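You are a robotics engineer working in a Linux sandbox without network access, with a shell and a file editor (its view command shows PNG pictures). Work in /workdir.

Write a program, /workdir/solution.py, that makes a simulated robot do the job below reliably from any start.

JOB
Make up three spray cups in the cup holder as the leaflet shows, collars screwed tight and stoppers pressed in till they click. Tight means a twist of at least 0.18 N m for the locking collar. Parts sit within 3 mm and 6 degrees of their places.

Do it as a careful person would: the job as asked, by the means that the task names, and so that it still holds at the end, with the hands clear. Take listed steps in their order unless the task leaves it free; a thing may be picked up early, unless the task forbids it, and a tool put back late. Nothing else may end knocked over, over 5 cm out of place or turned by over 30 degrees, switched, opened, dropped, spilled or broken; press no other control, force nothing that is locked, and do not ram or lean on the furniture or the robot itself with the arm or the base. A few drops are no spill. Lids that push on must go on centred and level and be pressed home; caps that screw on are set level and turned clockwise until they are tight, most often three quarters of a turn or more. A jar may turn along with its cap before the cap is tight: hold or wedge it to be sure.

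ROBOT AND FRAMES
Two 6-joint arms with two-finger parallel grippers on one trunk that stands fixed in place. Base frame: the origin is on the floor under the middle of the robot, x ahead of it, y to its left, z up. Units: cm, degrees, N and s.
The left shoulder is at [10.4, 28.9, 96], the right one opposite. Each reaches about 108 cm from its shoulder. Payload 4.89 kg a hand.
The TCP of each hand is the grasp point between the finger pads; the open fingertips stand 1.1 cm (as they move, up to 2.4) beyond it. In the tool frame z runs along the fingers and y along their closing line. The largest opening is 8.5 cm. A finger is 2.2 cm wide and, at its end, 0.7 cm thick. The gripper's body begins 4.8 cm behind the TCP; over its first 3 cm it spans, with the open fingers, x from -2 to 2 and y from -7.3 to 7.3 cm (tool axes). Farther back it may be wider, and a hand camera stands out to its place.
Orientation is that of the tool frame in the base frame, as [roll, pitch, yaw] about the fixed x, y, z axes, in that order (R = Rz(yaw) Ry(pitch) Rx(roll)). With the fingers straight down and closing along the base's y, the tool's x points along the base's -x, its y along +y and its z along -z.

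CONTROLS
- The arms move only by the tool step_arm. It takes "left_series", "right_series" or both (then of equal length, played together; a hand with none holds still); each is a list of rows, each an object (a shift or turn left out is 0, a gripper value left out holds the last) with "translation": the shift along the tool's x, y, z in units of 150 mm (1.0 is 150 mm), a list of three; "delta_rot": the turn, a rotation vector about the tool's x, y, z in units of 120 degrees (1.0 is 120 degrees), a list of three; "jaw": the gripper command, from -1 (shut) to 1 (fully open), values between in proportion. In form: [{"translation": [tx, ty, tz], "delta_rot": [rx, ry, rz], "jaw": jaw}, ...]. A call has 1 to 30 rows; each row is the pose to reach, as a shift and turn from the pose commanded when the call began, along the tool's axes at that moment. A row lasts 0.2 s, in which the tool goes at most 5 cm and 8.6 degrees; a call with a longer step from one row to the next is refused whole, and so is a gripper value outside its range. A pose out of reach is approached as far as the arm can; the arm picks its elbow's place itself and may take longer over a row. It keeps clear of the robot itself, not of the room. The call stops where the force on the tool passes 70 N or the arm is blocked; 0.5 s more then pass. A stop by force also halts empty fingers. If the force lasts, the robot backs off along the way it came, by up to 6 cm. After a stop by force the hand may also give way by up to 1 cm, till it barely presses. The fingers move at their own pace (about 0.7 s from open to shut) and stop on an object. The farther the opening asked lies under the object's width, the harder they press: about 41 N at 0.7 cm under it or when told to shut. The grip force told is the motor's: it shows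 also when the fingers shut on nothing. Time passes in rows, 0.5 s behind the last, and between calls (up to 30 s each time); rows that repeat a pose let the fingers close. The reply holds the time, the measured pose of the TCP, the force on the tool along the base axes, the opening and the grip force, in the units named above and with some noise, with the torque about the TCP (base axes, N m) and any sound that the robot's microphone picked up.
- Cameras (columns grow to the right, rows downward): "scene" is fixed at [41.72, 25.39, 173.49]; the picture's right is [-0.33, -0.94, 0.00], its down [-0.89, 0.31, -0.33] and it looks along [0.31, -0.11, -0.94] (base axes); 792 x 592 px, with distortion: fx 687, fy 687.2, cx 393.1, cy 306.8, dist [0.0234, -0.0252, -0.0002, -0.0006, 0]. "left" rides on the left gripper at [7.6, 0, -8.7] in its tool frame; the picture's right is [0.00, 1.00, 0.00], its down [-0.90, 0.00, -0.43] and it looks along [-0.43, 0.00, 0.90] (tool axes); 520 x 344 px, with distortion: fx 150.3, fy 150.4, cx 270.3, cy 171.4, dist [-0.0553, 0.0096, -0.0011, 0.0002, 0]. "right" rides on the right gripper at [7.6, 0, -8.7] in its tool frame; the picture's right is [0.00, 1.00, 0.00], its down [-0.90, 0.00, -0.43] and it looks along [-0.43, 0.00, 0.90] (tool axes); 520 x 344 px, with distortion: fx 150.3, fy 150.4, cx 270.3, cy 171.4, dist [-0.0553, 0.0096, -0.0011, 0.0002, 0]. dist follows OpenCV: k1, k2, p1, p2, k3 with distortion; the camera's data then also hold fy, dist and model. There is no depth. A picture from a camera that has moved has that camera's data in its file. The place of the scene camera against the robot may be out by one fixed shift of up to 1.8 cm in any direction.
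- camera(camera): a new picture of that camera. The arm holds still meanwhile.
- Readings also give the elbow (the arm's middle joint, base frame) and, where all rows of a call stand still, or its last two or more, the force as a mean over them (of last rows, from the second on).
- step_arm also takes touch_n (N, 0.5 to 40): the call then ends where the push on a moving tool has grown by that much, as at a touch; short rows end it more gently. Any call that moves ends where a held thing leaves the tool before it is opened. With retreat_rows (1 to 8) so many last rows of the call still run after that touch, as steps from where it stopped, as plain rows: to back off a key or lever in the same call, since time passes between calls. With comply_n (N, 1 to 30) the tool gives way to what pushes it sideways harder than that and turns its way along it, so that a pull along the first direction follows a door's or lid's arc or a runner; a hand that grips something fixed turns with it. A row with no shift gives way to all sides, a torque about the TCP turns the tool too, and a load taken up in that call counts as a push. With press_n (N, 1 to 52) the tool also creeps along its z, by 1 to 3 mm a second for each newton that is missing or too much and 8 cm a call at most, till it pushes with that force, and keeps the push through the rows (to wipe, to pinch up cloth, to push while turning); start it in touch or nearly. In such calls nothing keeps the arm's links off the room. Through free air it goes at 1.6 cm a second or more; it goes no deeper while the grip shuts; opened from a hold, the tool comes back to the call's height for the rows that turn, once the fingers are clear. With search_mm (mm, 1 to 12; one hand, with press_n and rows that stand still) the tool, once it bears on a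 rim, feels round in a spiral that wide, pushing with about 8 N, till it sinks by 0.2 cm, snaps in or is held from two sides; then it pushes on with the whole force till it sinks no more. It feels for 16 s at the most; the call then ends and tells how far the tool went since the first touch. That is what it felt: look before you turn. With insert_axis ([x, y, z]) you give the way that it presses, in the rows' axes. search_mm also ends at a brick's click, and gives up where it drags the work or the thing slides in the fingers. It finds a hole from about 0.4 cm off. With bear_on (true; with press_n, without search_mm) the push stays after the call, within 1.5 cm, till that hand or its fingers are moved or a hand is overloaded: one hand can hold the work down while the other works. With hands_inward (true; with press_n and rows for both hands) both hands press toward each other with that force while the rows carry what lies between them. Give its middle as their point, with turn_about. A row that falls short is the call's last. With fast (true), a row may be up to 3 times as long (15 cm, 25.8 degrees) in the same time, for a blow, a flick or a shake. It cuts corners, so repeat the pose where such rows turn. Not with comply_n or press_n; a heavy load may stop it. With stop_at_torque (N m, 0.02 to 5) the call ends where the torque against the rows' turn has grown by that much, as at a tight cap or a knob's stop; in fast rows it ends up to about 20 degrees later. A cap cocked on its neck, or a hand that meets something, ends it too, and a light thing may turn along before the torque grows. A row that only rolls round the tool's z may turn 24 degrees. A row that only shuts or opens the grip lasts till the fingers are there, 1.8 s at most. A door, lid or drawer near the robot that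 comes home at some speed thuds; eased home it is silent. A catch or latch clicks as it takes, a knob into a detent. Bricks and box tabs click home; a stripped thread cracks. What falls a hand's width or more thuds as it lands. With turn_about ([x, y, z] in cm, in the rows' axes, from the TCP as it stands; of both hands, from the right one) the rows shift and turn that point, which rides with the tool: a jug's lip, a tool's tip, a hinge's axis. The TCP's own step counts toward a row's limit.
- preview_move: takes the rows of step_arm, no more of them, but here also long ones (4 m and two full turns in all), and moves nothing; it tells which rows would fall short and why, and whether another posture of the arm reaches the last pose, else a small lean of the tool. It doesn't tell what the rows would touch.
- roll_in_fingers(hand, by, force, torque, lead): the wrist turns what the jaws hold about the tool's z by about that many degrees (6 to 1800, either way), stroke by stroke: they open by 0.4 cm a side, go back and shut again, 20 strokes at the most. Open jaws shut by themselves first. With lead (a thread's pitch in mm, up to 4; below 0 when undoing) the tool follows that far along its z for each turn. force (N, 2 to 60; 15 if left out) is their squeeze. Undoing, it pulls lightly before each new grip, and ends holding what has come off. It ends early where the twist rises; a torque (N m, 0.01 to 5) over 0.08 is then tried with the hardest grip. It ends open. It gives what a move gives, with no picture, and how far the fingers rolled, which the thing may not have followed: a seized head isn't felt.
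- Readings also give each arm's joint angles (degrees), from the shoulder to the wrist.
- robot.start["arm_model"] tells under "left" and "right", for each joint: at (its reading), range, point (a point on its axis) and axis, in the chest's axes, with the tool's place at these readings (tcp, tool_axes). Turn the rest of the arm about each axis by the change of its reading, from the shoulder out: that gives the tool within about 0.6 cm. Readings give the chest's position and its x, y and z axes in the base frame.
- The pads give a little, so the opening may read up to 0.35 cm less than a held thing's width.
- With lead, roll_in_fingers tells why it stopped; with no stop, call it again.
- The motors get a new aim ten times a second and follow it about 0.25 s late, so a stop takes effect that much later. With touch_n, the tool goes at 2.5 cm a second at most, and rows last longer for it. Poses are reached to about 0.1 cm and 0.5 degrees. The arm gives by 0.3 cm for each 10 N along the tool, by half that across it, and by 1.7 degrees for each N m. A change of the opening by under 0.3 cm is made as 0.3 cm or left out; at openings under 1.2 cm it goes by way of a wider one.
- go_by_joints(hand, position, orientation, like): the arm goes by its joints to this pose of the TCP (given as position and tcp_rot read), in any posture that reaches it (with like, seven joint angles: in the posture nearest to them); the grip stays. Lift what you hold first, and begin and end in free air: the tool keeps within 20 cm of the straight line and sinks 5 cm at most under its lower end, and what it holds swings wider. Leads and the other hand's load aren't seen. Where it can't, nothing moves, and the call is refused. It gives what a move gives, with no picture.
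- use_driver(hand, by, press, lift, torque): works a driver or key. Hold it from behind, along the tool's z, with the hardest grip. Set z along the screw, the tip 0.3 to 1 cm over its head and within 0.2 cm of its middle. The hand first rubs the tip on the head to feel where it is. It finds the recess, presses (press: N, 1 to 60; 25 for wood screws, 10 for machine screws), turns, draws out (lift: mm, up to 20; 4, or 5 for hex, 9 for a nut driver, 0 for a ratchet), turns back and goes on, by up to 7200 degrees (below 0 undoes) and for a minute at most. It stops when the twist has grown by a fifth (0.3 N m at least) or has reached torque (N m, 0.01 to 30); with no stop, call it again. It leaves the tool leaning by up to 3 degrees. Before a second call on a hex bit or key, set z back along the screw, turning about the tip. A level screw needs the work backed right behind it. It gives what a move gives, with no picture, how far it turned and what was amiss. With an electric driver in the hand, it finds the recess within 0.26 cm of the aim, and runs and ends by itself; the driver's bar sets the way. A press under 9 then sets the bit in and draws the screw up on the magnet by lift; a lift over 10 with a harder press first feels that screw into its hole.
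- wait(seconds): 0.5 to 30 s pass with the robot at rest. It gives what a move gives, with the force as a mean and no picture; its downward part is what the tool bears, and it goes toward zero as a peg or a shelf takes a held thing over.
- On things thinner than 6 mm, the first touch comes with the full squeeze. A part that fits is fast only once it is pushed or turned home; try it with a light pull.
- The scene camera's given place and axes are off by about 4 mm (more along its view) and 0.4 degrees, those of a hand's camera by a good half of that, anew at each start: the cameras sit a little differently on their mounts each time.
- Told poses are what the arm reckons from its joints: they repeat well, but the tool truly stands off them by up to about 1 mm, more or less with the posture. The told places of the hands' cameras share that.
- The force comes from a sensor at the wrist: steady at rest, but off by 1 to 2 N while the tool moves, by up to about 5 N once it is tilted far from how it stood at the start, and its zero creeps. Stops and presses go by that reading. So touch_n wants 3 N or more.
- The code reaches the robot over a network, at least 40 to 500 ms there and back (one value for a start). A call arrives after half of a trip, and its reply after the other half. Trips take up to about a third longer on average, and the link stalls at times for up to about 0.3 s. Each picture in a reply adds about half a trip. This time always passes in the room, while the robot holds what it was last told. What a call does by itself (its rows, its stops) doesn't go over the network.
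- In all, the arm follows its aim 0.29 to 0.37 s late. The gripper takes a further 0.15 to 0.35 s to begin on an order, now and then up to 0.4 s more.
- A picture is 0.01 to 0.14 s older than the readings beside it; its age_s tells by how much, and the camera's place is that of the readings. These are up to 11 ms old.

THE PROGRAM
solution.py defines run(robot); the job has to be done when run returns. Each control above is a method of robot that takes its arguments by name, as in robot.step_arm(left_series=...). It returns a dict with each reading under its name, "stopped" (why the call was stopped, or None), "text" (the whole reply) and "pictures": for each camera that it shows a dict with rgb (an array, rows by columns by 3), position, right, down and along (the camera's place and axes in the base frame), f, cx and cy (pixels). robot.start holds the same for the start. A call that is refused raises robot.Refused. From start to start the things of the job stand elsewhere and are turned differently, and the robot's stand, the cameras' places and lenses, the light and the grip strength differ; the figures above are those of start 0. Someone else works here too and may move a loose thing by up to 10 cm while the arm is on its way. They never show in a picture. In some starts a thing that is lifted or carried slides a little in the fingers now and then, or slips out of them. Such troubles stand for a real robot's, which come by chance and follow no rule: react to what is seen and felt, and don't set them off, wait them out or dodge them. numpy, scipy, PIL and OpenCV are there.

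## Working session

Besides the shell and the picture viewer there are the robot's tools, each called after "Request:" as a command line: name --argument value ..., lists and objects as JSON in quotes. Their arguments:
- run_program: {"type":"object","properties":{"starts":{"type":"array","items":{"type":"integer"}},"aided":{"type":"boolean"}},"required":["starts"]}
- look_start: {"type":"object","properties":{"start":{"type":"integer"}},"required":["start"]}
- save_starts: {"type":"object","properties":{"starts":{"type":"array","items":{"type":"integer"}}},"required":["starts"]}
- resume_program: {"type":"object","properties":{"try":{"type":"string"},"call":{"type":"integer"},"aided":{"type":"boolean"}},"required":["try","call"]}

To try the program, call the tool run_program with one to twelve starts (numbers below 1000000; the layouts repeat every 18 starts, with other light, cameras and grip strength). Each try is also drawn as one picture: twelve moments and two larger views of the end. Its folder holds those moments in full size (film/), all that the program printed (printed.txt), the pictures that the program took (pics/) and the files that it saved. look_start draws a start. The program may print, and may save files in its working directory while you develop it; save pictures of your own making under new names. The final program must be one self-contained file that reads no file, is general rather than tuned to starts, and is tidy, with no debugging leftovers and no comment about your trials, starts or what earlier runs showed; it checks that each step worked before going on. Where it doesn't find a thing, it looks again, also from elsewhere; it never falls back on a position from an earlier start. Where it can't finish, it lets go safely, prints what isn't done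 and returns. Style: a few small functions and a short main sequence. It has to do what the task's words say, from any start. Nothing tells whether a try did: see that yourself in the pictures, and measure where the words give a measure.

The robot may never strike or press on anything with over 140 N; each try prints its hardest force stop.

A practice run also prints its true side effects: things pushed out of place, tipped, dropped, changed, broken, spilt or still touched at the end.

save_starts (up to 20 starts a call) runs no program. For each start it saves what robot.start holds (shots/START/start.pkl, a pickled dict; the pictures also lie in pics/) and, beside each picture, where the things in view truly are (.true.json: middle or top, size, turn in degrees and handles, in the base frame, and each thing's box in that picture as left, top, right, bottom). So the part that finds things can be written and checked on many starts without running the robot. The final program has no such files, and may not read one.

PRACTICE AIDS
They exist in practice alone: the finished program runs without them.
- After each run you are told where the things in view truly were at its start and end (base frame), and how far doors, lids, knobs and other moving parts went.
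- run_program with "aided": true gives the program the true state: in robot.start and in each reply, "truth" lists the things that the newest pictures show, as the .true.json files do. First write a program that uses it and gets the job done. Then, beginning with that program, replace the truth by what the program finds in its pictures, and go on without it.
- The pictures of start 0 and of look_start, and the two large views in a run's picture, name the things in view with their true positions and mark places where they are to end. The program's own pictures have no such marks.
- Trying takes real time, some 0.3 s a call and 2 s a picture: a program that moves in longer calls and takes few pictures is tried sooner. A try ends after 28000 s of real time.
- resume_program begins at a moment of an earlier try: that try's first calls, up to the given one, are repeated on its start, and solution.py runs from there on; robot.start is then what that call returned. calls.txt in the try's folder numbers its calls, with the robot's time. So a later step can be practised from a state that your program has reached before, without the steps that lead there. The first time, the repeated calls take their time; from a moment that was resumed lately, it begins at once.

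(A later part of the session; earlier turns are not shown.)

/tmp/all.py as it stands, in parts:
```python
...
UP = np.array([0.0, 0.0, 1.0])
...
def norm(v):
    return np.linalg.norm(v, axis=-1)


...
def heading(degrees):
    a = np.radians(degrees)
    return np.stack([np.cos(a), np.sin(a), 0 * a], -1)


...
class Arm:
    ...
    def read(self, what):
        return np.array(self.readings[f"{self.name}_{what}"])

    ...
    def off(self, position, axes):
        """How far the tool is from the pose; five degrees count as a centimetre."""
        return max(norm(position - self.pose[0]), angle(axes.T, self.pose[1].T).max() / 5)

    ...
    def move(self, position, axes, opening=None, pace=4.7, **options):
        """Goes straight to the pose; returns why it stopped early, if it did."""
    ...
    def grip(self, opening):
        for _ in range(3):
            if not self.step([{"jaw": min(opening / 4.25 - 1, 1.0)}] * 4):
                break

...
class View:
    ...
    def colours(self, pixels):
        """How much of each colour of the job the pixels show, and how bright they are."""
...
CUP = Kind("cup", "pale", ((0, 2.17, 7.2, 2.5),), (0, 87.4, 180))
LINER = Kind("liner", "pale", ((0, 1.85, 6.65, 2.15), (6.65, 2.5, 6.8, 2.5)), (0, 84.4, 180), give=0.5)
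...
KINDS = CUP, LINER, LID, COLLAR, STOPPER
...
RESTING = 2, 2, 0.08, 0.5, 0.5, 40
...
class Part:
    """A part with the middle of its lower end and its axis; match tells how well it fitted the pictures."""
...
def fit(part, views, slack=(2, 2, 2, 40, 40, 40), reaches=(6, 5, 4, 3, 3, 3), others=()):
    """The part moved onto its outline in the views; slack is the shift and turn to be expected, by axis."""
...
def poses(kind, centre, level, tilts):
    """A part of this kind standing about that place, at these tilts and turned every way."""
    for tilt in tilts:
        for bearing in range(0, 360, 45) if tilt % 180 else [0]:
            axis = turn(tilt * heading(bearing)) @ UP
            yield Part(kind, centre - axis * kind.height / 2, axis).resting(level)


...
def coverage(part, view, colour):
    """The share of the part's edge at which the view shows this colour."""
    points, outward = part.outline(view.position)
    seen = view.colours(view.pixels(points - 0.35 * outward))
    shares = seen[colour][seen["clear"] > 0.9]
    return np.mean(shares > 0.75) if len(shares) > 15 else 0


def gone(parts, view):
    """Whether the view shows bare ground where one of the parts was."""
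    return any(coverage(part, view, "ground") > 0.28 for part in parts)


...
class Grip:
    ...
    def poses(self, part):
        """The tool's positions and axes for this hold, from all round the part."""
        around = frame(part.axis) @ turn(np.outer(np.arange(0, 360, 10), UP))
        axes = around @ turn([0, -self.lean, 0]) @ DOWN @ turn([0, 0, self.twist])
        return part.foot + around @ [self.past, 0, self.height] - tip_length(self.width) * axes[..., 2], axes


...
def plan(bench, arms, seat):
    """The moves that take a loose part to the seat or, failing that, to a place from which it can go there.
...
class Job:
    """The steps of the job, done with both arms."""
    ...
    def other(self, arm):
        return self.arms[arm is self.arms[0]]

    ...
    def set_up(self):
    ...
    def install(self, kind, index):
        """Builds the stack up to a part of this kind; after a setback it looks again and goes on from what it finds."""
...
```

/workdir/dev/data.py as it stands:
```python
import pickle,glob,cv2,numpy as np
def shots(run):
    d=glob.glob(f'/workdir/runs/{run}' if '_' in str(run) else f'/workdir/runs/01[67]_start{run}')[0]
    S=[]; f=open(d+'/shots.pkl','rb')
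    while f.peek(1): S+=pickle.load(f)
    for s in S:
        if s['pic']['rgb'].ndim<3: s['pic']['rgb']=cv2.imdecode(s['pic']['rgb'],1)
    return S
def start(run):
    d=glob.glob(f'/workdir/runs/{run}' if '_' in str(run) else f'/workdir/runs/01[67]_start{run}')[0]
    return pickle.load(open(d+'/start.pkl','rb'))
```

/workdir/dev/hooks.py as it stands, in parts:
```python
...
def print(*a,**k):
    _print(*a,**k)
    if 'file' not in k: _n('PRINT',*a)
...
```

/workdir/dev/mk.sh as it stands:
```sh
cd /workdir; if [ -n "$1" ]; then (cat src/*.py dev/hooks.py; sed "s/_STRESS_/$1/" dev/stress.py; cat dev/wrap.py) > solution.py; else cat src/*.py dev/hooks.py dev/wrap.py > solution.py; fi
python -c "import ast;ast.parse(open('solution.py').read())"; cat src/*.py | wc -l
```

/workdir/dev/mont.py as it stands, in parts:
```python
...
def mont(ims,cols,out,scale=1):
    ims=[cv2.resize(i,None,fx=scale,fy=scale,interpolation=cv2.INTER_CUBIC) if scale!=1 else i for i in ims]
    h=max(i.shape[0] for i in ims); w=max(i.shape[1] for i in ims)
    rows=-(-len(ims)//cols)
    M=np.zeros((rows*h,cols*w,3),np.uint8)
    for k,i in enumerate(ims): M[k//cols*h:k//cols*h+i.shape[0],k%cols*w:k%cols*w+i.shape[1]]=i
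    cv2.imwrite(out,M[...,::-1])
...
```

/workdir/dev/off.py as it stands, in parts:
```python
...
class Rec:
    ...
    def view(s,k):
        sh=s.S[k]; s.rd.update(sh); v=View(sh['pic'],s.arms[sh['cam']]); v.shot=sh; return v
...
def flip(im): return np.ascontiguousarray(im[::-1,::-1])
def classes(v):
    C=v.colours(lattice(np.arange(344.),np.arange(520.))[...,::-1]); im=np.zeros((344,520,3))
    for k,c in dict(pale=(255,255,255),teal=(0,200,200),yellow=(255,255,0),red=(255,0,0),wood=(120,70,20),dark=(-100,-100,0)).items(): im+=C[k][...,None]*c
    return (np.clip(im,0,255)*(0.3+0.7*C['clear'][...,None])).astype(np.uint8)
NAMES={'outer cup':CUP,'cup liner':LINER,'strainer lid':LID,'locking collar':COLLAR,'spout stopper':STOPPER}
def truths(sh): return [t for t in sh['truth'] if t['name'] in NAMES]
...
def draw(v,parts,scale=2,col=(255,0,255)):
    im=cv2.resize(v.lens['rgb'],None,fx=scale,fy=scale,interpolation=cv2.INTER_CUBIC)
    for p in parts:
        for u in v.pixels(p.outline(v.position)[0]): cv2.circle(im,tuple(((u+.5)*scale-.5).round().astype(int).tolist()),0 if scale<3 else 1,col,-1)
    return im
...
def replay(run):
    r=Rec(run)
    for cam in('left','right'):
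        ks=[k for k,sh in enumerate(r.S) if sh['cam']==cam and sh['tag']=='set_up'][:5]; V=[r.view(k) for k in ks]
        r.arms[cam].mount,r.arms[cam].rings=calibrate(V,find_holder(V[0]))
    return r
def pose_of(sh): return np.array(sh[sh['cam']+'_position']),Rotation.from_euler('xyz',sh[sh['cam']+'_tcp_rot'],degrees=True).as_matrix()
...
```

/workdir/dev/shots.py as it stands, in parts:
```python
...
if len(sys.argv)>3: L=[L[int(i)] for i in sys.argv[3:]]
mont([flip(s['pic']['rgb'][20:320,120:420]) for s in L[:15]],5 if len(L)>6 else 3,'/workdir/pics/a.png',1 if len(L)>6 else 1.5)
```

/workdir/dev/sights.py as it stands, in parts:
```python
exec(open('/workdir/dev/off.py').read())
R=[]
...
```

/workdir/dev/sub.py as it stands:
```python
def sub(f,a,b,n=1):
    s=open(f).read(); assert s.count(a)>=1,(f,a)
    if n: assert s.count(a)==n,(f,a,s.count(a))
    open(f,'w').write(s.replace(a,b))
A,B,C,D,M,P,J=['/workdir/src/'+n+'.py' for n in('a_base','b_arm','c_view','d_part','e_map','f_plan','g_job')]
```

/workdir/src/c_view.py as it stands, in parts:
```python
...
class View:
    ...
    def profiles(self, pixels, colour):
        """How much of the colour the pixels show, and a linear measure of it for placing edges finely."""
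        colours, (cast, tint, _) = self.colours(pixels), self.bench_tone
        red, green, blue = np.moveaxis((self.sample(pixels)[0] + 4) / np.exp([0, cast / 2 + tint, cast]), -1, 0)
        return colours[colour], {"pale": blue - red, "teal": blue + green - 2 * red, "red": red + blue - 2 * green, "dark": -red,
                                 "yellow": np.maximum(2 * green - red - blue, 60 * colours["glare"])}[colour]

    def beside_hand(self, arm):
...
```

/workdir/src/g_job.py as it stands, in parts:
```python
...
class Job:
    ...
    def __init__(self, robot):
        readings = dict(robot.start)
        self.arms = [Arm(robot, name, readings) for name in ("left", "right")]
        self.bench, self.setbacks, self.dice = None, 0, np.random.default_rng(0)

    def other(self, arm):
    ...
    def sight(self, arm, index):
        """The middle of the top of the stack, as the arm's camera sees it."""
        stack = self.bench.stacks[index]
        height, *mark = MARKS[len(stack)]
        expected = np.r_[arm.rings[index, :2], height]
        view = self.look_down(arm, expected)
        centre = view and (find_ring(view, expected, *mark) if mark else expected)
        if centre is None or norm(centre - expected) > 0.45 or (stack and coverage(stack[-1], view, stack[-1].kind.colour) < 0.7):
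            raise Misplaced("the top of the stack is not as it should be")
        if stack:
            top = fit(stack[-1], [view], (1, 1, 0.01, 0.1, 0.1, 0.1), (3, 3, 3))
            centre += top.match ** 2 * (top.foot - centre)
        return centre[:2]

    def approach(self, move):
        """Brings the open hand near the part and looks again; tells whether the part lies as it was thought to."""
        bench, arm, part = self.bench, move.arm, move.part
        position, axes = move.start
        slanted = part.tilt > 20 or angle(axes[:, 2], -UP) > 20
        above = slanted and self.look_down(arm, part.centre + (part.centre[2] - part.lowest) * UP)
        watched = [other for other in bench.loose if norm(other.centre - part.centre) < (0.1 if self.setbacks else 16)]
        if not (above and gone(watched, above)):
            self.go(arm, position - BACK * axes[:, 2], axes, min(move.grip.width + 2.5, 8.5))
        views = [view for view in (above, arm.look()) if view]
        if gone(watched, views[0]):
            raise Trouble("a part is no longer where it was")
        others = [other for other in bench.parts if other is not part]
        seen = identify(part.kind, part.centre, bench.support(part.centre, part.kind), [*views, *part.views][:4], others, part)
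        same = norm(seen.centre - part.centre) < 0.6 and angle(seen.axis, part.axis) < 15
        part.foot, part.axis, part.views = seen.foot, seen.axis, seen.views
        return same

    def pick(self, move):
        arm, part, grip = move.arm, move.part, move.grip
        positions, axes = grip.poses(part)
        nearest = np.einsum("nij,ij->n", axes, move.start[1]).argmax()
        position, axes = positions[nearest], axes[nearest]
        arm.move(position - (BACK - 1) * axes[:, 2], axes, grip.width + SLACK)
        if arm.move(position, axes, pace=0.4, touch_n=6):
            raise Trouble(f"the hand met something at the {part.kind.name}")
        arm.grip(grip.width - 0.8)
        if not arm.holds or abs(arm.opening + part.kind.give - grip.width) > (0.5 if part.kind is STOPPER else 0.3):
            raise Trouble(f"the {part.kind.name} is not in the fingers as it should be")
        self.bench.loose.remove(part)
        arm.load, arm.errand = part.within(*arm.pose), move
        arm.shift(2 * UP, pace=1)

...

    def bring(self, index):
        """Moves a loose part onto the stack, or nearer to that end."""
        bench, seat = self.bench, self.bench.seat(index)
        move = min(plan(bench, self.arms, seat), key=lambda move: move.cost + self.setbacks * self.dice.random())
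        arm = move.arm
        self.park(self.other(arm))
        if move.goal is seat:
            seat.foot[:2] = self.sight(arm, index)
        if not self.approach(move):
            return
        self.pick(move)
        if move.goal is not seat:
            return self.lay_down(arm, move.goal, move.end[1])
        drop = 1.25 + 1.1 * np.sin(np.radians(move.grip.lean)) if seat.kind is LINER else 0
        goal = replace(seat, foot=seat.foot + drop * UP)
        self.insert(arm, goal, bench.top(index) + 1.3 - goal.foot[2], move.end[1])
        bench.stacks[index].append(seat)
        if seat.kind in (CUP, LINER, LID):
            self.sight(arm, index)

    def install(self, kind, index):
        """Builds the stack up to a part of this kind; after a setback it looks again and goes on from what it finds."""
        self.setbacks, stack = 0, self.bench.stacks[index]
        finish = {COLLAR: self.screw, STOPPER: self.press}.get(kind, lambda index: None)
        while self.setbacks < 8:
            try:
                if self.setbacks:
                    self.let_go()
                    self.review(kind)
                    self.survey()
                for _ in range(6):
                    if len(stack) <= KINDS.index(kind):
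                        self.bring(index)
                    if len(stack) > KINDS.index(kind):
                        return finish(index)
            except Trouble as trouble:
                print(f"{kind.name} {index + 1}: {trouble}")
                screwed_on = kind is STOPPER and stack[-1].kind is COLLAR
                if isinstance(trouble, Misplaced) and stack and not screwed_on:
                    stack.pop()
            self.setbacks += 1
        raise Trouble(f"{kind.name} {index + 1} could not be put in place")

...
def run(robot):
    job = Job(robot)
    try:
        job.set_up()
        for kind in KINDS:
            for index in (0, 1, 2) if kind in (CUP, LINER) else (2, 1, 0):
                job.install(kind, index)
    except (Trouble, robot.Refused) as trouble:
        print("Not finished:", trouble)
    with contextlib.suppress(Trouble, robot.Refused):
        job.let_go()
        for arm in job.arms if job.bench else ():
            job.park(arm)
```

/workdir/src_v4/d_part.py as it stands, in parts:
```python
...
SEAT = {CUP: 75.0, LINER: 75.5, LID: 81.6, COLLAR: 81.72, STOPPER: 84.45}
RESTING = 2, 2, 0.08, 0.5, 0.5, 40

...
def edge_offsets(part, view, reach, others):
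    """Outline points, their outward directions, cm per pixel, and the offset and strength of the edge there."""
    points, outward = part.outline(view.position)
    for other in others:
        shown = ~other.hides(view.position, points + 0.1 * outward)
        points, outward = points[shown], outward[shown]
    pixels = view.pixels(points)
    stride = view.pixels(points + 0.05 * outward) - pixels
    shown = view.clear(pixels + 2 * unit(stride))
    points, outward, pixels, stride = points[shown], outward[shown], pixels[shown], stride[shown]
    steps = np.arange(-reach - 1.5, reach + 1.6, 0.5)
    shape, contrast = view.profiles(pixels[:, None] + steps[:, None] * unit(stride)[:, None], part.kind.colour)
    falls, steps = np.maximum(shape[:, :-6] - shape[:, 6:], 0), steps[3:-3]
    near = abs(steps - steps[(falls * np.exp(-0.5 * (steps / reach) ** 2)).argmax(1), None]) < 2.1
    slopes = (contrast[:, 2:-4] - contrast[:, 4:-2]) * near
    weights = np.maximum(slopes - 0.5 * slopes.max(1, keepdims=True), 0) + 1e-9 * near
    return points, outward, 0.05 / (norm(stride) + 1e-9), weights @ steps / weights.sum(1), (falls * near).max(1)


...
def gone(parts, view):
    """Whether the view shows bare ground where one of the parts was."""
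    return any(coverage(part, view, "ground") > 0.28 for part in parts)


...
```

```bash
cd /workdir && cat dev/gone.py; cat > /tmp/v3.py <<'E'
exec(open('/workdir/dev/off.py').read())
ims=[]
for run,call,c in (('028_start306',168,[74.89,34.15,78.85]),('028_start306',200,[74.82,45.22,78.83]),('028_start272',194,[66,37.87,78.84]),('028_start266',189,[66.83,28.17,78.87])):
    r=replay(run); k=[k for k,sh in enumerate(r.S) if sh['n']==call][0]; v=r.view(k)
    p=Part(CUP,np.array(c)-3.6*UP,UP)
    print(run,coverage(p,v,'ground'),coverage(p,v,'pale'),fit(p,[v],RESTING).match,r.arms['left'].bench_tone)
    ims+= [flip(draw(v,[p],1)),flip(classes(v))]
mont(ims,4,'pics/a.png')
E
python /tmp/v3.py
```

```text
exec(open('/workdir/dev/off.py').read())
import collections; D=collections.defaultdict(list); rng=np.random.default_rng(0)
for run in ('019_start36','019_start39','019_start46','019_start48'):
    r=replay(run)
    for k,sh in enumerate(r.S):
        if sh['tag']!='approach' or (run[-2:]=='48' and k>60): continue
        v=r.view(k); p,R=pose_of(sh); T=[t for t in truths(sh) if t['centre'][2]<80]
        if not T: continue
        t=min(T,key=lambda t:norm(p+7*R[:,2]-t['centre'])); kind=NAMES[t['name']]; c=np.array(t['centre'])
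        P=max([fit(q,[v],(.05,.05,.05,2,2,40)) for q in [Part(kind,c-a*kind.height/2,a) for a in [turn(t['tilt']*heading(b))@UP for b in (range(0,360,30) if t['tilt']>5 else [0])]]],key=lambda q:q.match)
        key=kind.name,'tilted' if angle(R[:,2],-UP)>20 else 'down'
        D[key].append([max(bare(replace(P,foot=P.foot+.15*heading(b)),v,.3) for b in range(0,360,60))]+[np.percentile([bare(replace(P,foot=P.foot+d*heading(b)),v,.3) for b in range(0,360,30)],15) for d in (1,2,4)])
for k,v in sorted(D.items()): v=np.array(v); print(k,len(v),'true max',np.sort(v[:,0])[-3:],'moved 1,2,4 median',np.median(v[:,1:],0),'min',v[:,1:].min(0))
028_start306 0.3088235294117647 0.4852941176470588 0.4712333419064617 [-0.25  0.02  5.2 ]
028_start306 0.36764705882352944 0.29411764705882354 0.4320625171397301 [-0.25  0.02  5.2 ]
028_start272 0.5147058823529411 0.29411764705882354 0.38304656826012984 [-0.23  0.05  4.92]
028_start266 0.35294117647058826 0.27941176470588236 0.5422233939029594 [-0.28  0.02  5.22]
```

View /workdir/pics/a.png

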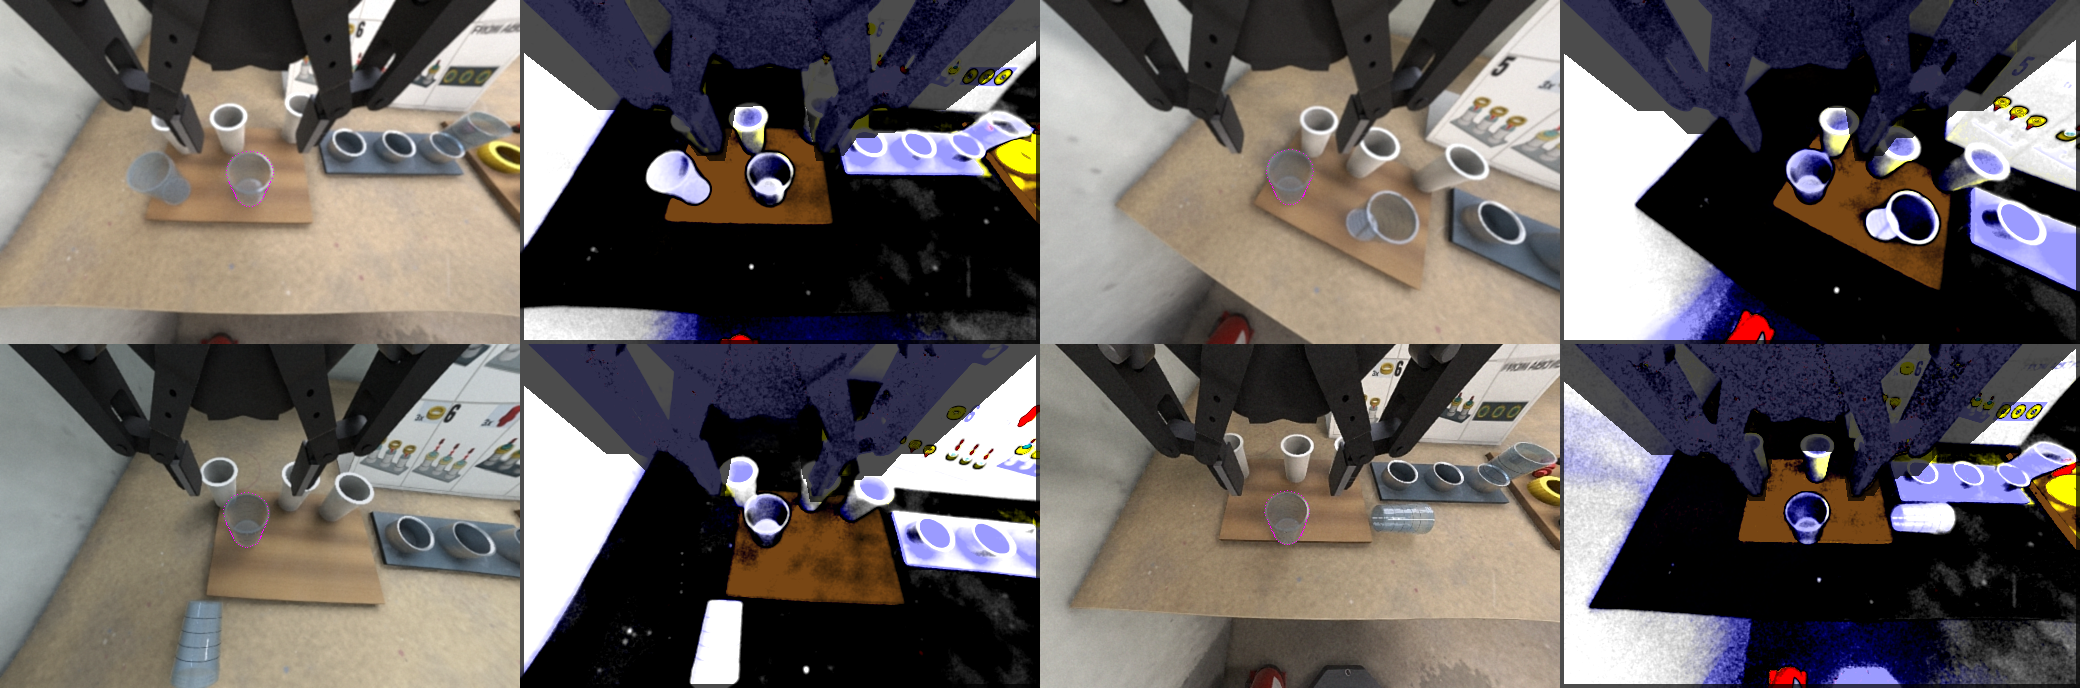

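```bash
cd /workdir && cp -r src src_v5 && cat > /tmp/p1.py <<'E'
exec(open('/workdir/dev/sub.py').read())
sub(C,'''        return colours[colour], {"pale": blue - red, "teal": blue + green - 2 * red, "red": red + blue - 2 * green, "dark": -red,
                                 "yellow": np.maximum(2 * green - red - blue, 60 * colours["glare"])}[colour]
''','''        measures = {"pale": blue - red, "teal": blue + green - 2 * red, "red": red + blue - 2 * green, "dark": -red,
                    "yellow": np.maximum(2 * green - red - blue, 60 * colours["glare"])}
        return colours[colour] - (0.6 * colours["wood"] if colour == "pale" else 0), measures[colour]
''')
sub(D,'np.maximum(shape[:, :-6] - shape[:, 6:], 0), steps[3:-3]','np.clip(shape[:, :-6] - shape[:, 6:], 0, 1), steps[3:-3]')
E
python /tmp/p1.py; python /tmp/v3.py;  (SRC=src_v5 python dev/acc2.py cup > /tmp/a1 2>&1 & python dev/acc2.py cup > /tmp/a2 2>&1; wait; tail -n 12 /tmp/a1 /tmp/a2)
```

```text
028_start306 0.3088235294117647 0.4852941176470588 0.5979460553176928 [-0.25  0.02  5.2 ]
028_start306 0.36764705882352944 0.29411764705882354 0.6287656924463367 [-0.25  0.02  5.2 ]
028_start272 0.5147058823529411 0.29411764705882354 0.5569258491312965 [-0.23  0.05  4.92]
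028_start266 0.35294117647058826 0.27941176470588236 0.7170480689112179 [-0.28  0.02  5.22]
==> /tmp/a1 <==
020_start51 97 [ 0.12 -0.09  0.02  0.09  0.5 ]
021_start101 55 [-0.03 -0.07  0.27  0.72  0.62]
027_start266 55 [-0.08 -0.02  0.04  0.09  0.47]
027_start266 114 [-0.09 -0.02  0.02  0.05  0.47]
028_start266 55 [-0.09 -0.05  0.02  0.05  0.47]
src_v5 78 mean [ 0.   -0.01  0.    0.19  0.66] sd [0.07 0.06 0.06 0.14 0.09] median abs [0.05 0.04 0.03 0.17 0.65]

==> /tmp/a2 <==
021_start101 55 [-0.03 -0.07  0.27  0.71  0.63]
src 78 mean [ 0.   -0.01  0.    0.2   0.7 ] sd [0.07 0.06 0.06 0.14 0.08] median abs [0.05 0.04 0.03 0.16 0.7 ]
```

```bash
cd /workdir && cat > dev/gone.py <<'E'
exec(open('/workdir/dev/off.py').read())
import collections; D=collections.defaultdict(list); rng=np.random.default_rng(0)
def both(p,v):
    q=fit(p,[v],(.1,.1,.05,1,1,1),(3,3)); return coverage(p,v,'ground'),q.match
for d in sorted(glob.glob('runs/02[2-9]_start*')):
    run=d.split('/')[1]; r=replay(run); last=None
    if 'truth' not in r.S[0]: continue
    for k,sh in enumerate(r.S):
        if sh['tag']!='approach' or r.S[k-1]['tag']=='approach': continue
        v=r.view(k); p,R=pose_of(sh); T=[t for t in truths(sh) if t['centre'][2]<80 and t['tilt']<3 and norm((r.arms['left'].rings-t['centre'])[:,:2]).min()>3]
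        if not T: continue
        t0=min(T,key=lambda t:norm(p+7*R[:,2]-t['centre']))
        for t in T:
            if norm(np.subtract(t['centre'],t0['centre']))>16: continue
            kind=NAMES[t['name']]; P=Part(kind,np.array(t['centre'])-UP*kind.height/2+.08*heading(rng.random()*360),UP)
            D[kind.name,t is t0].append([both(replace(P,foot=P.foot+d*heading(rng.random()*360)),v) for d in (0,1,2,4)])
pickle.dump(dict(D),open('/tmp/gone.pkl','wb'))
for k,v in sorted(D.items()):
    v=np.array(v); print(k,len(v),'old',(v[...,0]>.28).mean(0),*[f'new{m} {((v[...,0]>.28)&(v[...,1]<m)).mean(0)}' for m in (.3,.4)],'match of flagged true',np.sort(v[v[:,0,0]>.28,0,1])[:6])
E
python dev/gone.py
```

```text
('collar', False) 345 old [0.01 0.39 0.59 0.59] new0.3 [0.   0.37 0.59 0.59] new0.4 [0.   0.38 0.59 0.59] match of flagged true [0.67 0.71 0.75 0.77]
('collar', True) 120 old [0.   0.78 0.91 0.92] new0.3 [0.   0.74 0.91 0.92] new0.4 [0.   0.78 0.91 0.92] match of flagged true []
('cup', False) 68 old [0.07 0.91 0.82 0.87] new0.3 [0.   0.82 0.82 0.87] new0.4 [0.   0.9  0.82 0.87] match of flagged true [0.68 0.96 0.96 0.97 0.98]
('cup', True) 118 old [0.2  0.9  0.95 0.98] new0.3 [0.   0.87 0.95 0.98] new0.4 [0.   0.89 0.95 0.98] match of flagged true [0.51 0.52 0.53 0.54 0.55 0.55]
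('lid', False) 99 old [0.   0.54 0.61 0.64] new0.3 [0.   0.54 0.61 0.64] new0.4 [0.   0.54 0.61 0.64] match of flagged true []
('lid', True) 97 old [0.   0.84 0.9  0.9 ] new0.3 [0.   0.84 0.9  0.9 ] new0.4 [0.   0.84 0.9  0.9 ] match of flagged true []
('liner', False) 304 old [0.1  0.56 0.69 0.74] new0.3 [0.   0.55 0.69 0.74] new0.4 [0.01 0.56 0.69 0.74] match of flagged true [0.29 0.3  0.35 0.37 0.41 0.41]
('liner', True) 102 old [0.   0.77 0.89 0.91] new0.3 [0.   0.75 0.89 0.91] new0.4 [0.   0.76 0.89 0.91] match of flagged true []
('stopper', False) 191 old [0.   0.59 0.58 0.58] new0.3 [0.   0.53 0.58 0.58] new0.4 [0.   0.57 0.58 0.58] match of flagged true []
('stopper', True) 61 old [0.   0.84 0.84 0.82] new0.3 [0.   0.84 0.84 0.82] new0.4 [0.   0.84 0.84 0.82] match of flagged true []
```

```bash
cd /workdir && cat > /tmp/p1.py <<'E'
exec(open('/workdir/dev/sub.py').read())
sub(D,'''    """Whether the view shows bare ground where one of the parts was."""
    return any(coverage(part, view, "ground") > 0.28 for part in parts)''','''    """Whether the view shows bare ground, and no outline, where one of the parts was."""
    return any(coverage(part, view, "ground") > 0.28 and fit(part, [view], FIXED, (3, 3)).match < 0.35 for part in parts)''')
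sub(D,'RESTING = 2, 2, 0.08, 0.5, 0.5, 40','RESTING, FIXED = (2, 2, 0.08, 0.5, 0.5, 40), (0.1, 0.1, 0.01, 0.1, 0.1, 1)')
sub(J,'fit(stack[-1], [view], (1, 1, 0.01, 0.1, 0.1, 0.1), (3, 3, 3))','fit(stack[-1], [view], FIXED, (3, 3, 3))')
sub(J,'''        watched = [other for other in bench.loose if norm(other.centre - part.centre) < (0.1 if self.setbacks else 16)]
''','''        reach = (16, 0.1, 0.1, 0)[min(self.setbacks, 3)]
        watched = [other for other in bench.loose if norm(other.centre - part.centre) < reach]
''')
E
python /tmp/p1.py; grep "^#" runs/028_start270/log.txt | grep -A40 "PLAN stopper" | tail -48 | cut -c1-170;  grep -B12 "not in the fingers" runs/028_start301/log.txt | cut -c1-200; for s in 272 303 307; do grep "^#" runs/028_start$s/log.txt | grep -B1 -A3 -E "PRINT (lid|collar)" | cut -c1-170; done
```

```text
# t1108 c462 PLAN stopper [ 88.35 -19.67  76.36] 0 right lean 30 h 1.65 tw 0 cost 3.4 | tilt 30 roll 3 -> [82.97 17.61 85.69] tilt 30 roll -0 
# t1137 c469 approach True 0.50 err [ 0.11 -0.1  -0.01] tilt 0/0
# t1146 c473 picked 0.04 21.0
# t1155 c479 load err [ 0.14  0.02 -0.08] tilt 0/2
# t1160 c480 lowered short 0.01 F [0.  0.6 1.9] 
# t1179 c489 pressed
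# t1188 c493 sight right 1 4 [-0.05 -0.1 ] 0.63 err [ 0.08 -0.14  0.3 ] tilt 0/0
# t1188 c493 PLAN stopper [ 88.31 -28.43  76.42] 0 right lean 15 h 1.55 tw 0 cost 2.0 | tilt 15 roll -4 -> [82.98  8.76 85.69] tilt 15 roll -5 
# t1206 c497 approach True 0.53 err [-0.   -0.1   0.09] tilt 0/0
# t1216 c501 picked 0.04 30.0
# t1223 c507 load err [ 0.01 -0.06  0.03] tilt 0/1
# t1228 c508 lowered short 0.12 F [-0.4  0.8  1.5] 
# t1244 c515 pressed
# t1247 c516 PLAN stopper [88.1  -8.74 76.04] 99 right lean 99 h 2.45 tw 180 cost 8.1 | tilt 0 roll 31 -> [72.47  0.97 74.86] tilt 0 roll -22 STAGE
# t1269 c524 approach True 0.65 err [ 0.15 -0.16 -0.01] tilt 99/99
# t1274 c526 PRINT stopper 1: the hand met something at the stopper
# t1328 c554 FOUND cup:0 liner:0 lid:0 collar:0 stopper:1 sock 3 minmatch 0.67
# t1328 c554 PLAN stopper [88.   -8.65 76.17] 99 right lean 99 h 0.5 tw 0 cost 9.5 | tilt 0 roll 15 -> [72.47  0.97 74.86] tilt 0 roll 114 STAGE
# t1363 c562 approach False 0.67 err [ 0.14 -0.13  0.05] tilt 99/99
# t1363 c562 PLAN stopper [88.14 -8.63 76.15] 99 right lean 99 h 2.45 tw 180 cost 7.8 | tilt 0 roll 24 -> [72.47  0.97 74.86] tilt 0 roll -22 STAGE
# t1380 c570 approach True 0.67 err [ 0.15 -0.13  0.1 ] tilt 99/99
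# t1386 c572 PRINT stopper 1: the hand met something at the stopper
# t1438 c600 FOUND cup:0 liner:0 lid:0 collar:0 stopper:1 sock 3 minmatch 0.67
# t1438 c600 PLAN stopper [88.14 -8.6  76.07] 99 right lean 99 h 2.45 tw 180 cost 7.6 | tilt 0 roll 25 -> [72.47  0.97 74.86] tilt 0 roll -22 STAGE
# t1478 c608 approach True 0.67 err [ 0.16 -0.14  0.04] tilt 99/99
# t1484 c610 PRINT stopper 1: the hand met something at the stopper
# t1534 c638 FOUND cup:0 liner:0 lid:0 collar:0 stopper:1 sock 3 minmatch 0.64
# t1534 c638 PLAN stopper [88.14 -8.61 76.08] 99 right lean 99 h 1.24 tw 270 cost 11.2 | tilt 10 roll 111 -> [72.47  0.97 74.86] tilt 0 roll 113 STAGE
# t1571 c646 approach True 0.64 err [ 0.14 -0.12 -0.09] tilt 99/99
# t1580 c650 picked 0.14 32.7
# t1587 c654 load err [-0.01 -0.17 -0.06] tilt 99/100
# t1592 c655 lowered short -0.09 F [ 0.9 -0.1  3.6] 
# t1600 c661 sight right 0 4 [ 0.08 -0.02] 0.67 err [ 0.17 -0.16  0.3 ] tilt 0/0
# t1600 c661 PLAN stopper [72.61  1.12 74.85] 99 right lean 45 h 1.55 tw 180 cost 5.0 | tilt 54 roll 17 -> [83.07  0.04 85.69] tilt 45 roll 100 
# t1622 c669 approach True 0.82 err [ 0.06 -0.15  0.11] tilt 99/99
# t1631 c673 picked 0.04 24.1
# t1638 c677 load err [-0.1  -0.23 -0.02] tilt 0/5
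# t1643 c678 lowered short 0.1 F [ 0.  -0.2  1.4] 
# t1663 c686 pressed
# END MB 244
280 t615.4 r892 R 11  [72.89, 2.13, 90.69] [-180.0, 0.0, 130.0] F [0.0, 0.1, 0.2] M [0.0, -0.03, 0.0] o 7.08 0.0
281 camera right shot 62
# t615 c281 sight right 2 3 [ 0.01 -0.08] 0.89 err [ 0.08  0.17 -0.  ] tilt 0/0
# t615 c281 PLAN collar [ 66.39 -29.36  75.96] 0 right lean 0 h 0.4 tw 0 cost 0.2 | tilt 0 roll -4 -> [67.98  7.87 82.5 ] tilt 0 roll -21 
282 t617.2 r895 R 1  [72.92, 2.15, 90.65] [-180.0, -0.1, 130.1] F [0.1, 0.0, 0.5] M [0.01, 0.02, 0.0] o 8.35 0.1
283 t631.2 r911 R 11 {'touch_n': 15} [66.33, -29.41, 85.46] [-180.0, 0.4, -176.3] F [0.7, 0.7, 0.2] M [-0.1, 0.12, 0.0] o 8.35 0.0
284 t633.2 r914 R 1 {'touch_n': 15} [66.32, -29.39, 82.52] [179.9, -0.1, -176.3] F [0.8, 0.6, 0.0] M [-0.09, 0.12, 0.01] o 8.35 0.0
285 camera right shot 63
# t633 c285 approach True 0.84 err [ 0.1   0.14 -0.05] tilt 0/0
286 t635.5 r918 R 1  [66.43, -29.3, 81.49] [179.9, -0.2, 179.6] F [0.5, 0.6, 0.1] M [-0.08, 0.1, 0.01] o 6.67 0.1
287 t638.3 r922 R 10 {'touch_n': 6} [66.42, -29.42, 77.54] [-180.0, 0.2, 179.6] F [0.8, 0.4, 0.2] M [-0.05, 0.12, 0.0] o 6.67 0.1
288 t640.5 r925 R 4  [66.43, -29.41, 77.55] [-179.5, 0.2, 179.6] F [0.9, 0.7, 0.2] M [-0.09, 0.15, 0.01] o 4.97 0.1
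# t640 c288 PRINT collar 3: the collar is not in the fingers as it should be
# t1291 c564 PLAN lid [ 58.47 -26.32  77.07] 0 right lean 0 h 2.6 tw 180 cost 0.0 | tilt 0 roll -4 -> [68.01  3.92 83.4 ] tilt 0 roll -3 
# t1306 c567 PRINT lid 2: a part is no longer where it was
# t1347 c596 FOUND cup:0 liner:0 lid:2 collar:3 stopper:3 sock 1 minmatch 0.53
# t1374 c600 sight right 1 2 [-0.06 -0.03] 0.65 err [0.18 0.   0.  ] tilt 0/0
# t1374 c600 PLAN lid [ 58.46 -26.33  77.06] 0 right lean 0 h 2.6 tw 0 cost 0.0 | tilt 0 roll -3 -> [67.98  3.9  83.4 ] tilt 0 roll -3 
--
# t1420 c621 PLAN lid [ 57.82 -15.69  77.01] 0 right lean 0 h 2.6 tw 180 cost 0.0 | tilt 0 roll -4 -> [68.   -4.82 83.4 ] tilt 0 roll 0 
# t1431 c624 PRINT lid 1: a part is no longer where it was
# t1470 c650 FOUND cup:0 liner:0 lid:1 collar:3 stopper:3 sock 1 minmatch 0.46
# t1496 c653 sight right 0 2 [0.01 0.07] 0.6 err [0.1 0.1 0. ] tilt 0/0
# t1496 c653 PLAN lid [ 57.82 -15.68  77.01] 0 right lean 0 h 2.6 tw 0 cost 0.0 | tilt 0 roll -3 -> [68.  -4.8 83.4] tilt 0 roll 0 
--
# t1671 c729 PLAN collar [ 66.39 -33.38  75.95] 0 right lean 0 h 0.4 tw 180 cost 0.4 | tilt 0 roll 42 -> [68.06  3.83 82.5 ] tilt 0 roll -43 
# t1689 c733 PRINT collar 2: a part is no longer where it was
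# t1725 c760 FOUND cup:0 liner:0 lid:0 collar:2 stopper:3 sock 1 minmatch 0.49
# t1748 c763 sight right 1 3 [-0.  -0.1] 0.27 err [ 0.14  0.03 -0.  ] tilt 0/0
# t1748 c763 PLAN collar [ 66.4  -33.36  75.98] 0 right lean 0 h 0.4 tw 0 cost 0.4 | tilt 0 roll 35 -> [68.04  3.83 82.5 ] tilt 0 roll -43 
# t476 c226 PLAN lid [ 62.62 -20.68  77.11] 0 right lean 0 h 2.6 tw 180 cost 0.1 | tilt 0 roll 2 -> [72.93 -9.77 83.4 ] tilt 0 roll -5 
# t487 c229 PRINT lid 1: a part is no longer where it was
# t523 c255 FOUND cup:0 liner:0 lid:1 collar:3 stopper:3 sock 2 minmatch 0.56
# t551 c258 sight right 0 2 [0.08 0.05] 0.78 err [-0.1   0.03  0.  ] tilt 0/0
# t551 c258 PLAN lid [ 62.13 -27.37  77.13] 0 right lean 0 h 2.6 tw 180 cost 0.1 | tilt 0 roll -4 -> [72.9  -9.77 83.4 ] tilt 0 roll -5 
# t845 c391 PLAN collar [ 71.22 -19.53  75.99] 0 right lean 0 h 0.4 tw 0 cost 0.1 | tilt 0 roll 4 -> [73.    0.08 82.5 ] tilt 0 roll -37 
# t856 c395 PRINT collar 1: a part is no longer where it was
# t886 c418 FOUND cup:0 liner:0 lid:0 collar:1 stopper:3 sock 2 minmatch 0.67
# t899 c421 sight right 0 3 [ 0.14 -0.08] 0.69 err [-0.04 -0.03 -0.  ] tilt 0/0
# t899 c421 PLAN collar [ 69.69 -25.65  75.97] 0 right lean 0 h 0.4 tw 0 cost 0.2 | tilt 0 roll 3 -> [72.96  0.07 82.5 ] tilt 0 roll -37 
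```

```bash
cd /workdir && grep -E "^(52[3-7]|57[0-3]|609|610|64[7-9]|650) " runs/028_start270/log.txt | cut -c1-260; cat > /tmp/v3.py <<'E'
exec(open('/workdir/dev/off.py').read())
ims=[]
r=replay('028_start270')
for k,sh in enumerate(r.S):
    if sh['n'] in range(517,525) or sh['n'] in range(563,571):
        v=r.view(k); t=[t for t in truths(sh) if t['name']=='spout stopper' and t['centre'][2]<80]; print(sh['n'],t)
        ims.append(cv2.resize(flip(v.lens['rgb']),None,fx=1.7,fy=1.7))
mont(ims,2,'pics/a.png')
E
python /tmp/v3.py
```

```text
523 t1268.7 r2007 R 1 {'touch_n': 15} [87.05, -8.43, 82.9] [180.0, 0.0, 162.8] F [0.1, 0.4, 0.8] M [-0.05, 0.01, 0.02] o 3.96 0.1
524 camera right shot 90
525 t1271.2 r2011 R 1  [87.06, -8.43, 81.81] [179.9, 0.0, 168.3] F [0.4, 0.4, 0.4] M [-0.05, 0.06, 0.02] o 2.37 0.1
526 t1274.2 r2014 R 10 {'touch_n': 6} [87.05, -8.41, 78.37] [180.0, 0.0, 168.3] F [0.0, 0.2, 1.3] M [-0.06, 0.02, 0.02] o 2.37 0.2 stopped in row 10 (right hand): the force on the tool changed by as much as was asked; the commanded pose now 
527 t1276.2 r2016 L 4  [72.89, 46.98, 98.09] [-179.9, 0.0, 179.7] F [-0.2, 0.4, 0.2] M [-0.06, -0.02, -0.03] o 1.2 0.2
570 camera right shot 103
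571 t1383.1 r2169 R 1  [87.09, -8.45, 82.0] [-180.0, 0.2, 169.5] F [0.3, 0.2, 0.4] M [-0.03, 0.06, 0.01] o 2.31 0.1
572 t1386.1 r2174 R 10 {'touch_n': 6} [87.03, -8.4, 78.35] [-179.9, 0.2, 169.0] F [0.2, 0.1, 1.2] M [-0.06, 0.06, 0.02] o 2.31 0.3 stopped in row 10 (right hand): the force on the tool changed by as much as was asked; the commanded pose now 
573 t1388.2 r2177 R 4  [87.03, -8.4, 78.36] [-179.9, 0.2, 169.0] F [0.2, 0.3, 0.3] M [-0.05, 0.04, 0.01] o 3.51 0.0
609 t1480.7 r2315 R 1  [87.09, -8.51, 81.99] [179.7, 0.0, 169.4] F [-0.1, 0.4, 0.8] M [-0.04, 0.0, 0.01] o 2.28 0.0
610 t1484.0 r2320 R 11 {'touch_n': 6} [87.04, -8.4, 78.37] [-179.7, -0.1, 168.9] F [0.0, 0.4, 1.8] M [-0.1, 0.03, 0.02] o 2.28 0.3 stopped in row 11 (right hand): the force on the tool changed by as much as was asked; the commanded pose now 
647 t1573.5 r2439 R 1  [88.07, -9.61, 81.73] [-179.8, -10.0, 80.2] F [0.2, 0.1, 0.7] M [-0.02, 0.02, 0.02] o 3.45 0.1
648 t1576.4 r2443 R 10 {'touch_n': 6} [88.13, -8.88, 77.87] [179.6, -10.3, 80.8] F [0.0, 0.0, 0.7] M [-0.03, 0.01, 0.02] o 3.45 0.0
649 t1578.7 r2447 R 4  [88.14, -8.91, 77.89] [179.7, -9.8, 80.8] F [0.5, 0.0, 0.5] M [-0.02, 0.06, 0.04] o 2.61 32.6
650 t1580.2 r2450 R 3  [88.15, -8.93, 79.9] [179.8, -9.8, 80.8] F [0.1, 0.4, 0.4] M [-0.07, 0.01, 0.01] o 2.61 32.7
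520 [{'name': 'spout stopper', 'centre': [88.0, -8.5, 76.1], 'size': [1.8, 1.8, 2.5], 'yaw': 117.0, 'tilt': 99, 'foot_top_z': [74.8, 77.3]}]
524 [{'name': 'spout stopper', 'centre': [88.0, -8.5, 76.1], 'size': [1.8, 1.8, 2.5], 'yaw': 117.0, 'tilt': 99, 'foot_top_z': [74.8, 77.3]}]
566 [{'name': 'spout stopper', 'centre': [88.0, -8.5, 76.1], 'size': [1.8, 1.8, 2.5], 'yaw': 117.0, 'tilt': 99, 'foot_top_z': [74.8, 77.3]}]
570 [{'name': 'spout stopper', 'centre': [88.0, -8.5, 76.1], 'size': [1.8, 1.8, 2.5], 'yaw': 117.0, 'tilt': 99, 'foot_top_z': [74.8, 77.3]}]
```

View /workdir/pics/a.png

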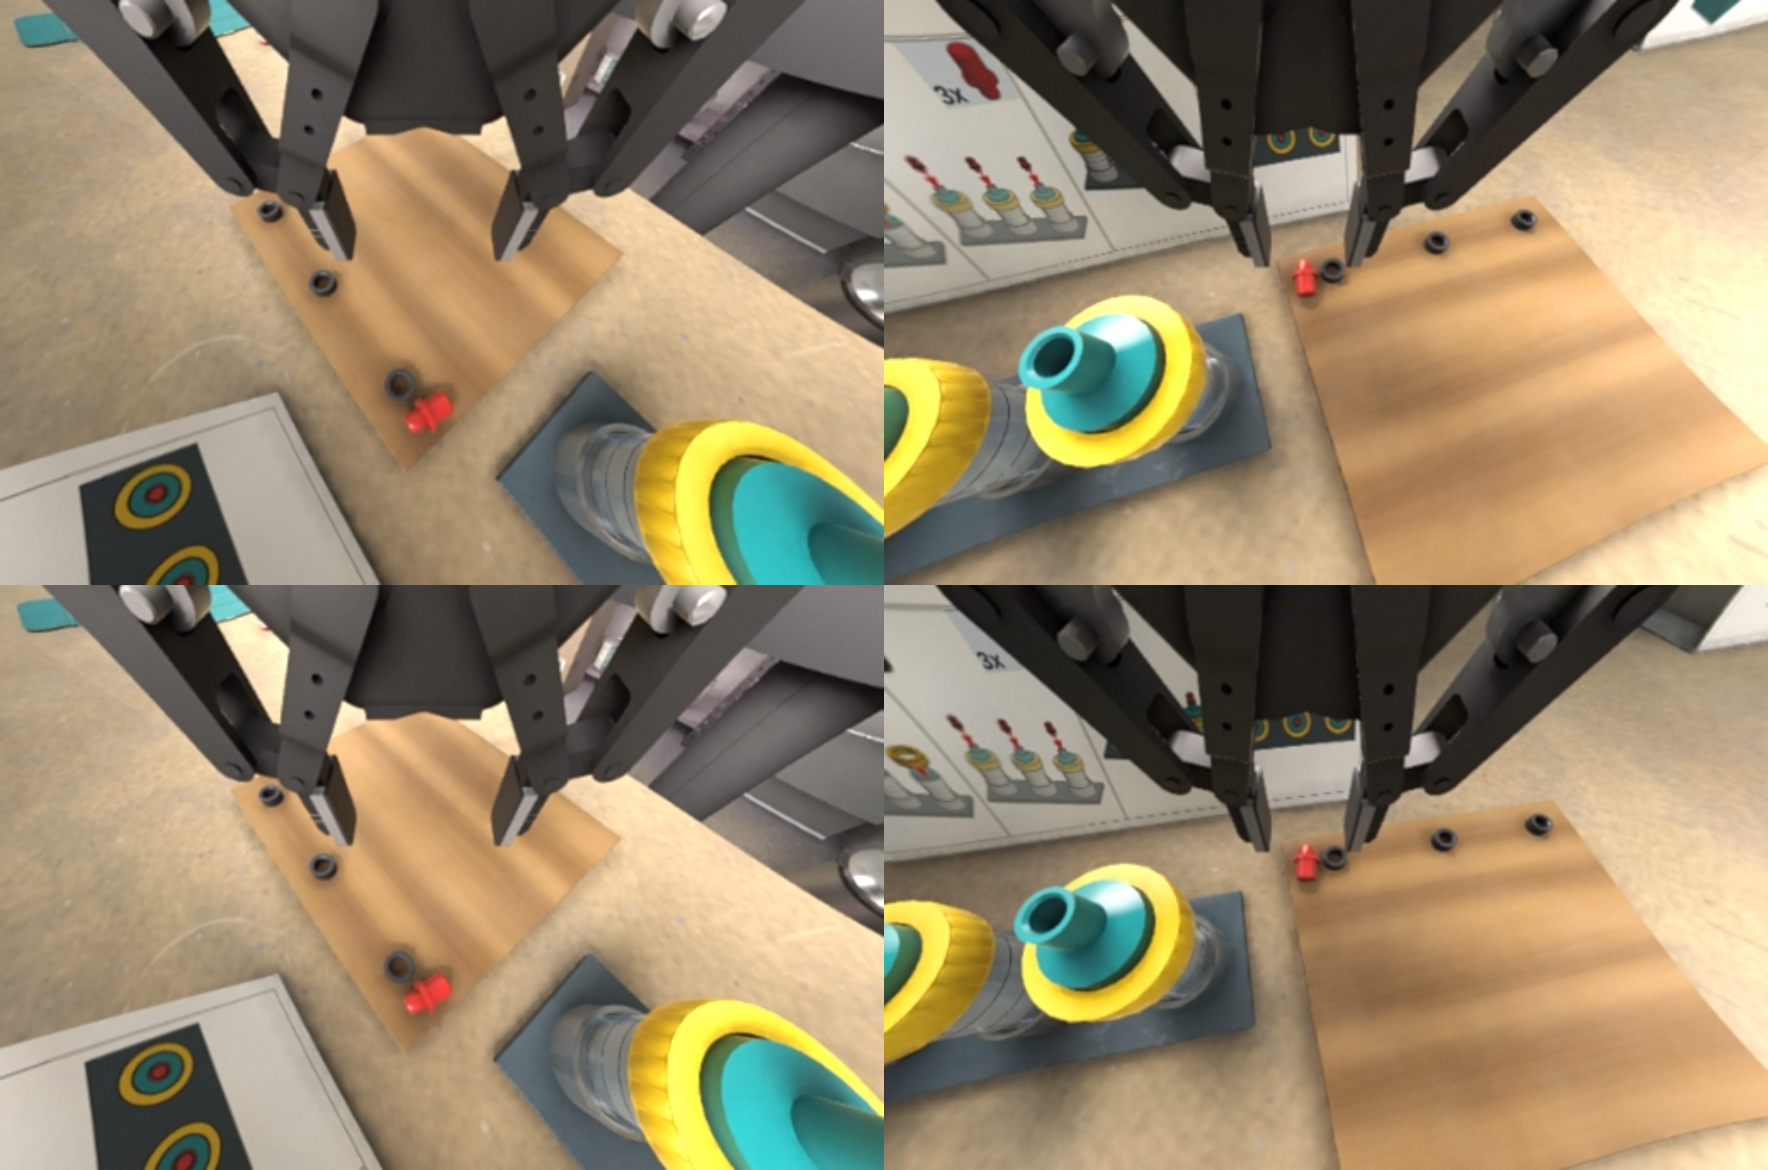

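```bash
cd /workdir && cat > /tmp/p1.py <<'E'
exec(open('/workdir/dev/sub.py').read())
sub(J,'''        self.bench, self.setbacks, self.dice = None, 0, np.random.default_rng(0)
''','''        self.bench, self.setbacks, self.tried, self.dice = None, 0, Counter(), np.random.default_rng(0)
''')
sub(J,'''        move = min(plan(bench, self.arms, seat), key=lambda move: move.cost + self.setbacks * self.dice.random())
''','''        move = min(plan(bench, self.arms, seat), key=self.price)
''')
sub(J,'''    def bring(self, index):
''','''    def price(self, move):
        """The move's cost; after a setback, grips that were tried cost more and chance has a say."""
        return move.cost + self.setbacks * (self.dice.random() + 2 * self.tried[move.grip.lean, move.grip.height])

    def bring(self, index):
''')
sub(J,'''        arm, part, grip = move.arm, move.part, move.grip
        positions, axes = grip.poses(part)
''','''        arm, part, grip = move.arm, move.part, move.grip
        self.tried[grip.lean, grip.height] += 1
        positions, axes = grip.poses(part)
''')
sub(J,'''        self.setbacks, stack = 0, self.bench.stacks[index]
''','''        self.setbacks, self.tried, stack = 0, Counter(), self.bench.stacks[index]
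''')
sub(J,'''    job = Job(robot)
    try:
        job.set_up()
        for kind in KINDS:
            for index in (0, 1, 2) if kind in (CUP, LINER) else (2, 1, 0):
                job.install(kind, index)
    except (Trouble, robot.Refused) as trouble:
        print("Not finished:", trouble)
''','''    job = Job(robot)
    steps = [(kind, index) for kind in KINDS for index in ((0, 1, 2) if kind in (CUP, LINER) else (2, 1, 0))]
    try:
        job.set_up()
        while steps:
            job.install(*steps[0])
            steps.pop(0)
    except (Trouble, robot.Refused, IndexError, ValueError) as trouble:
        print(f"Stopped: {trouble}. Not done:", ", ".join(f"{kind.name} {index + 1}" for kind, index in steps))
''')
E
python /tmp/p1.py; sh dev/mk.sh
```

```text
1236
```

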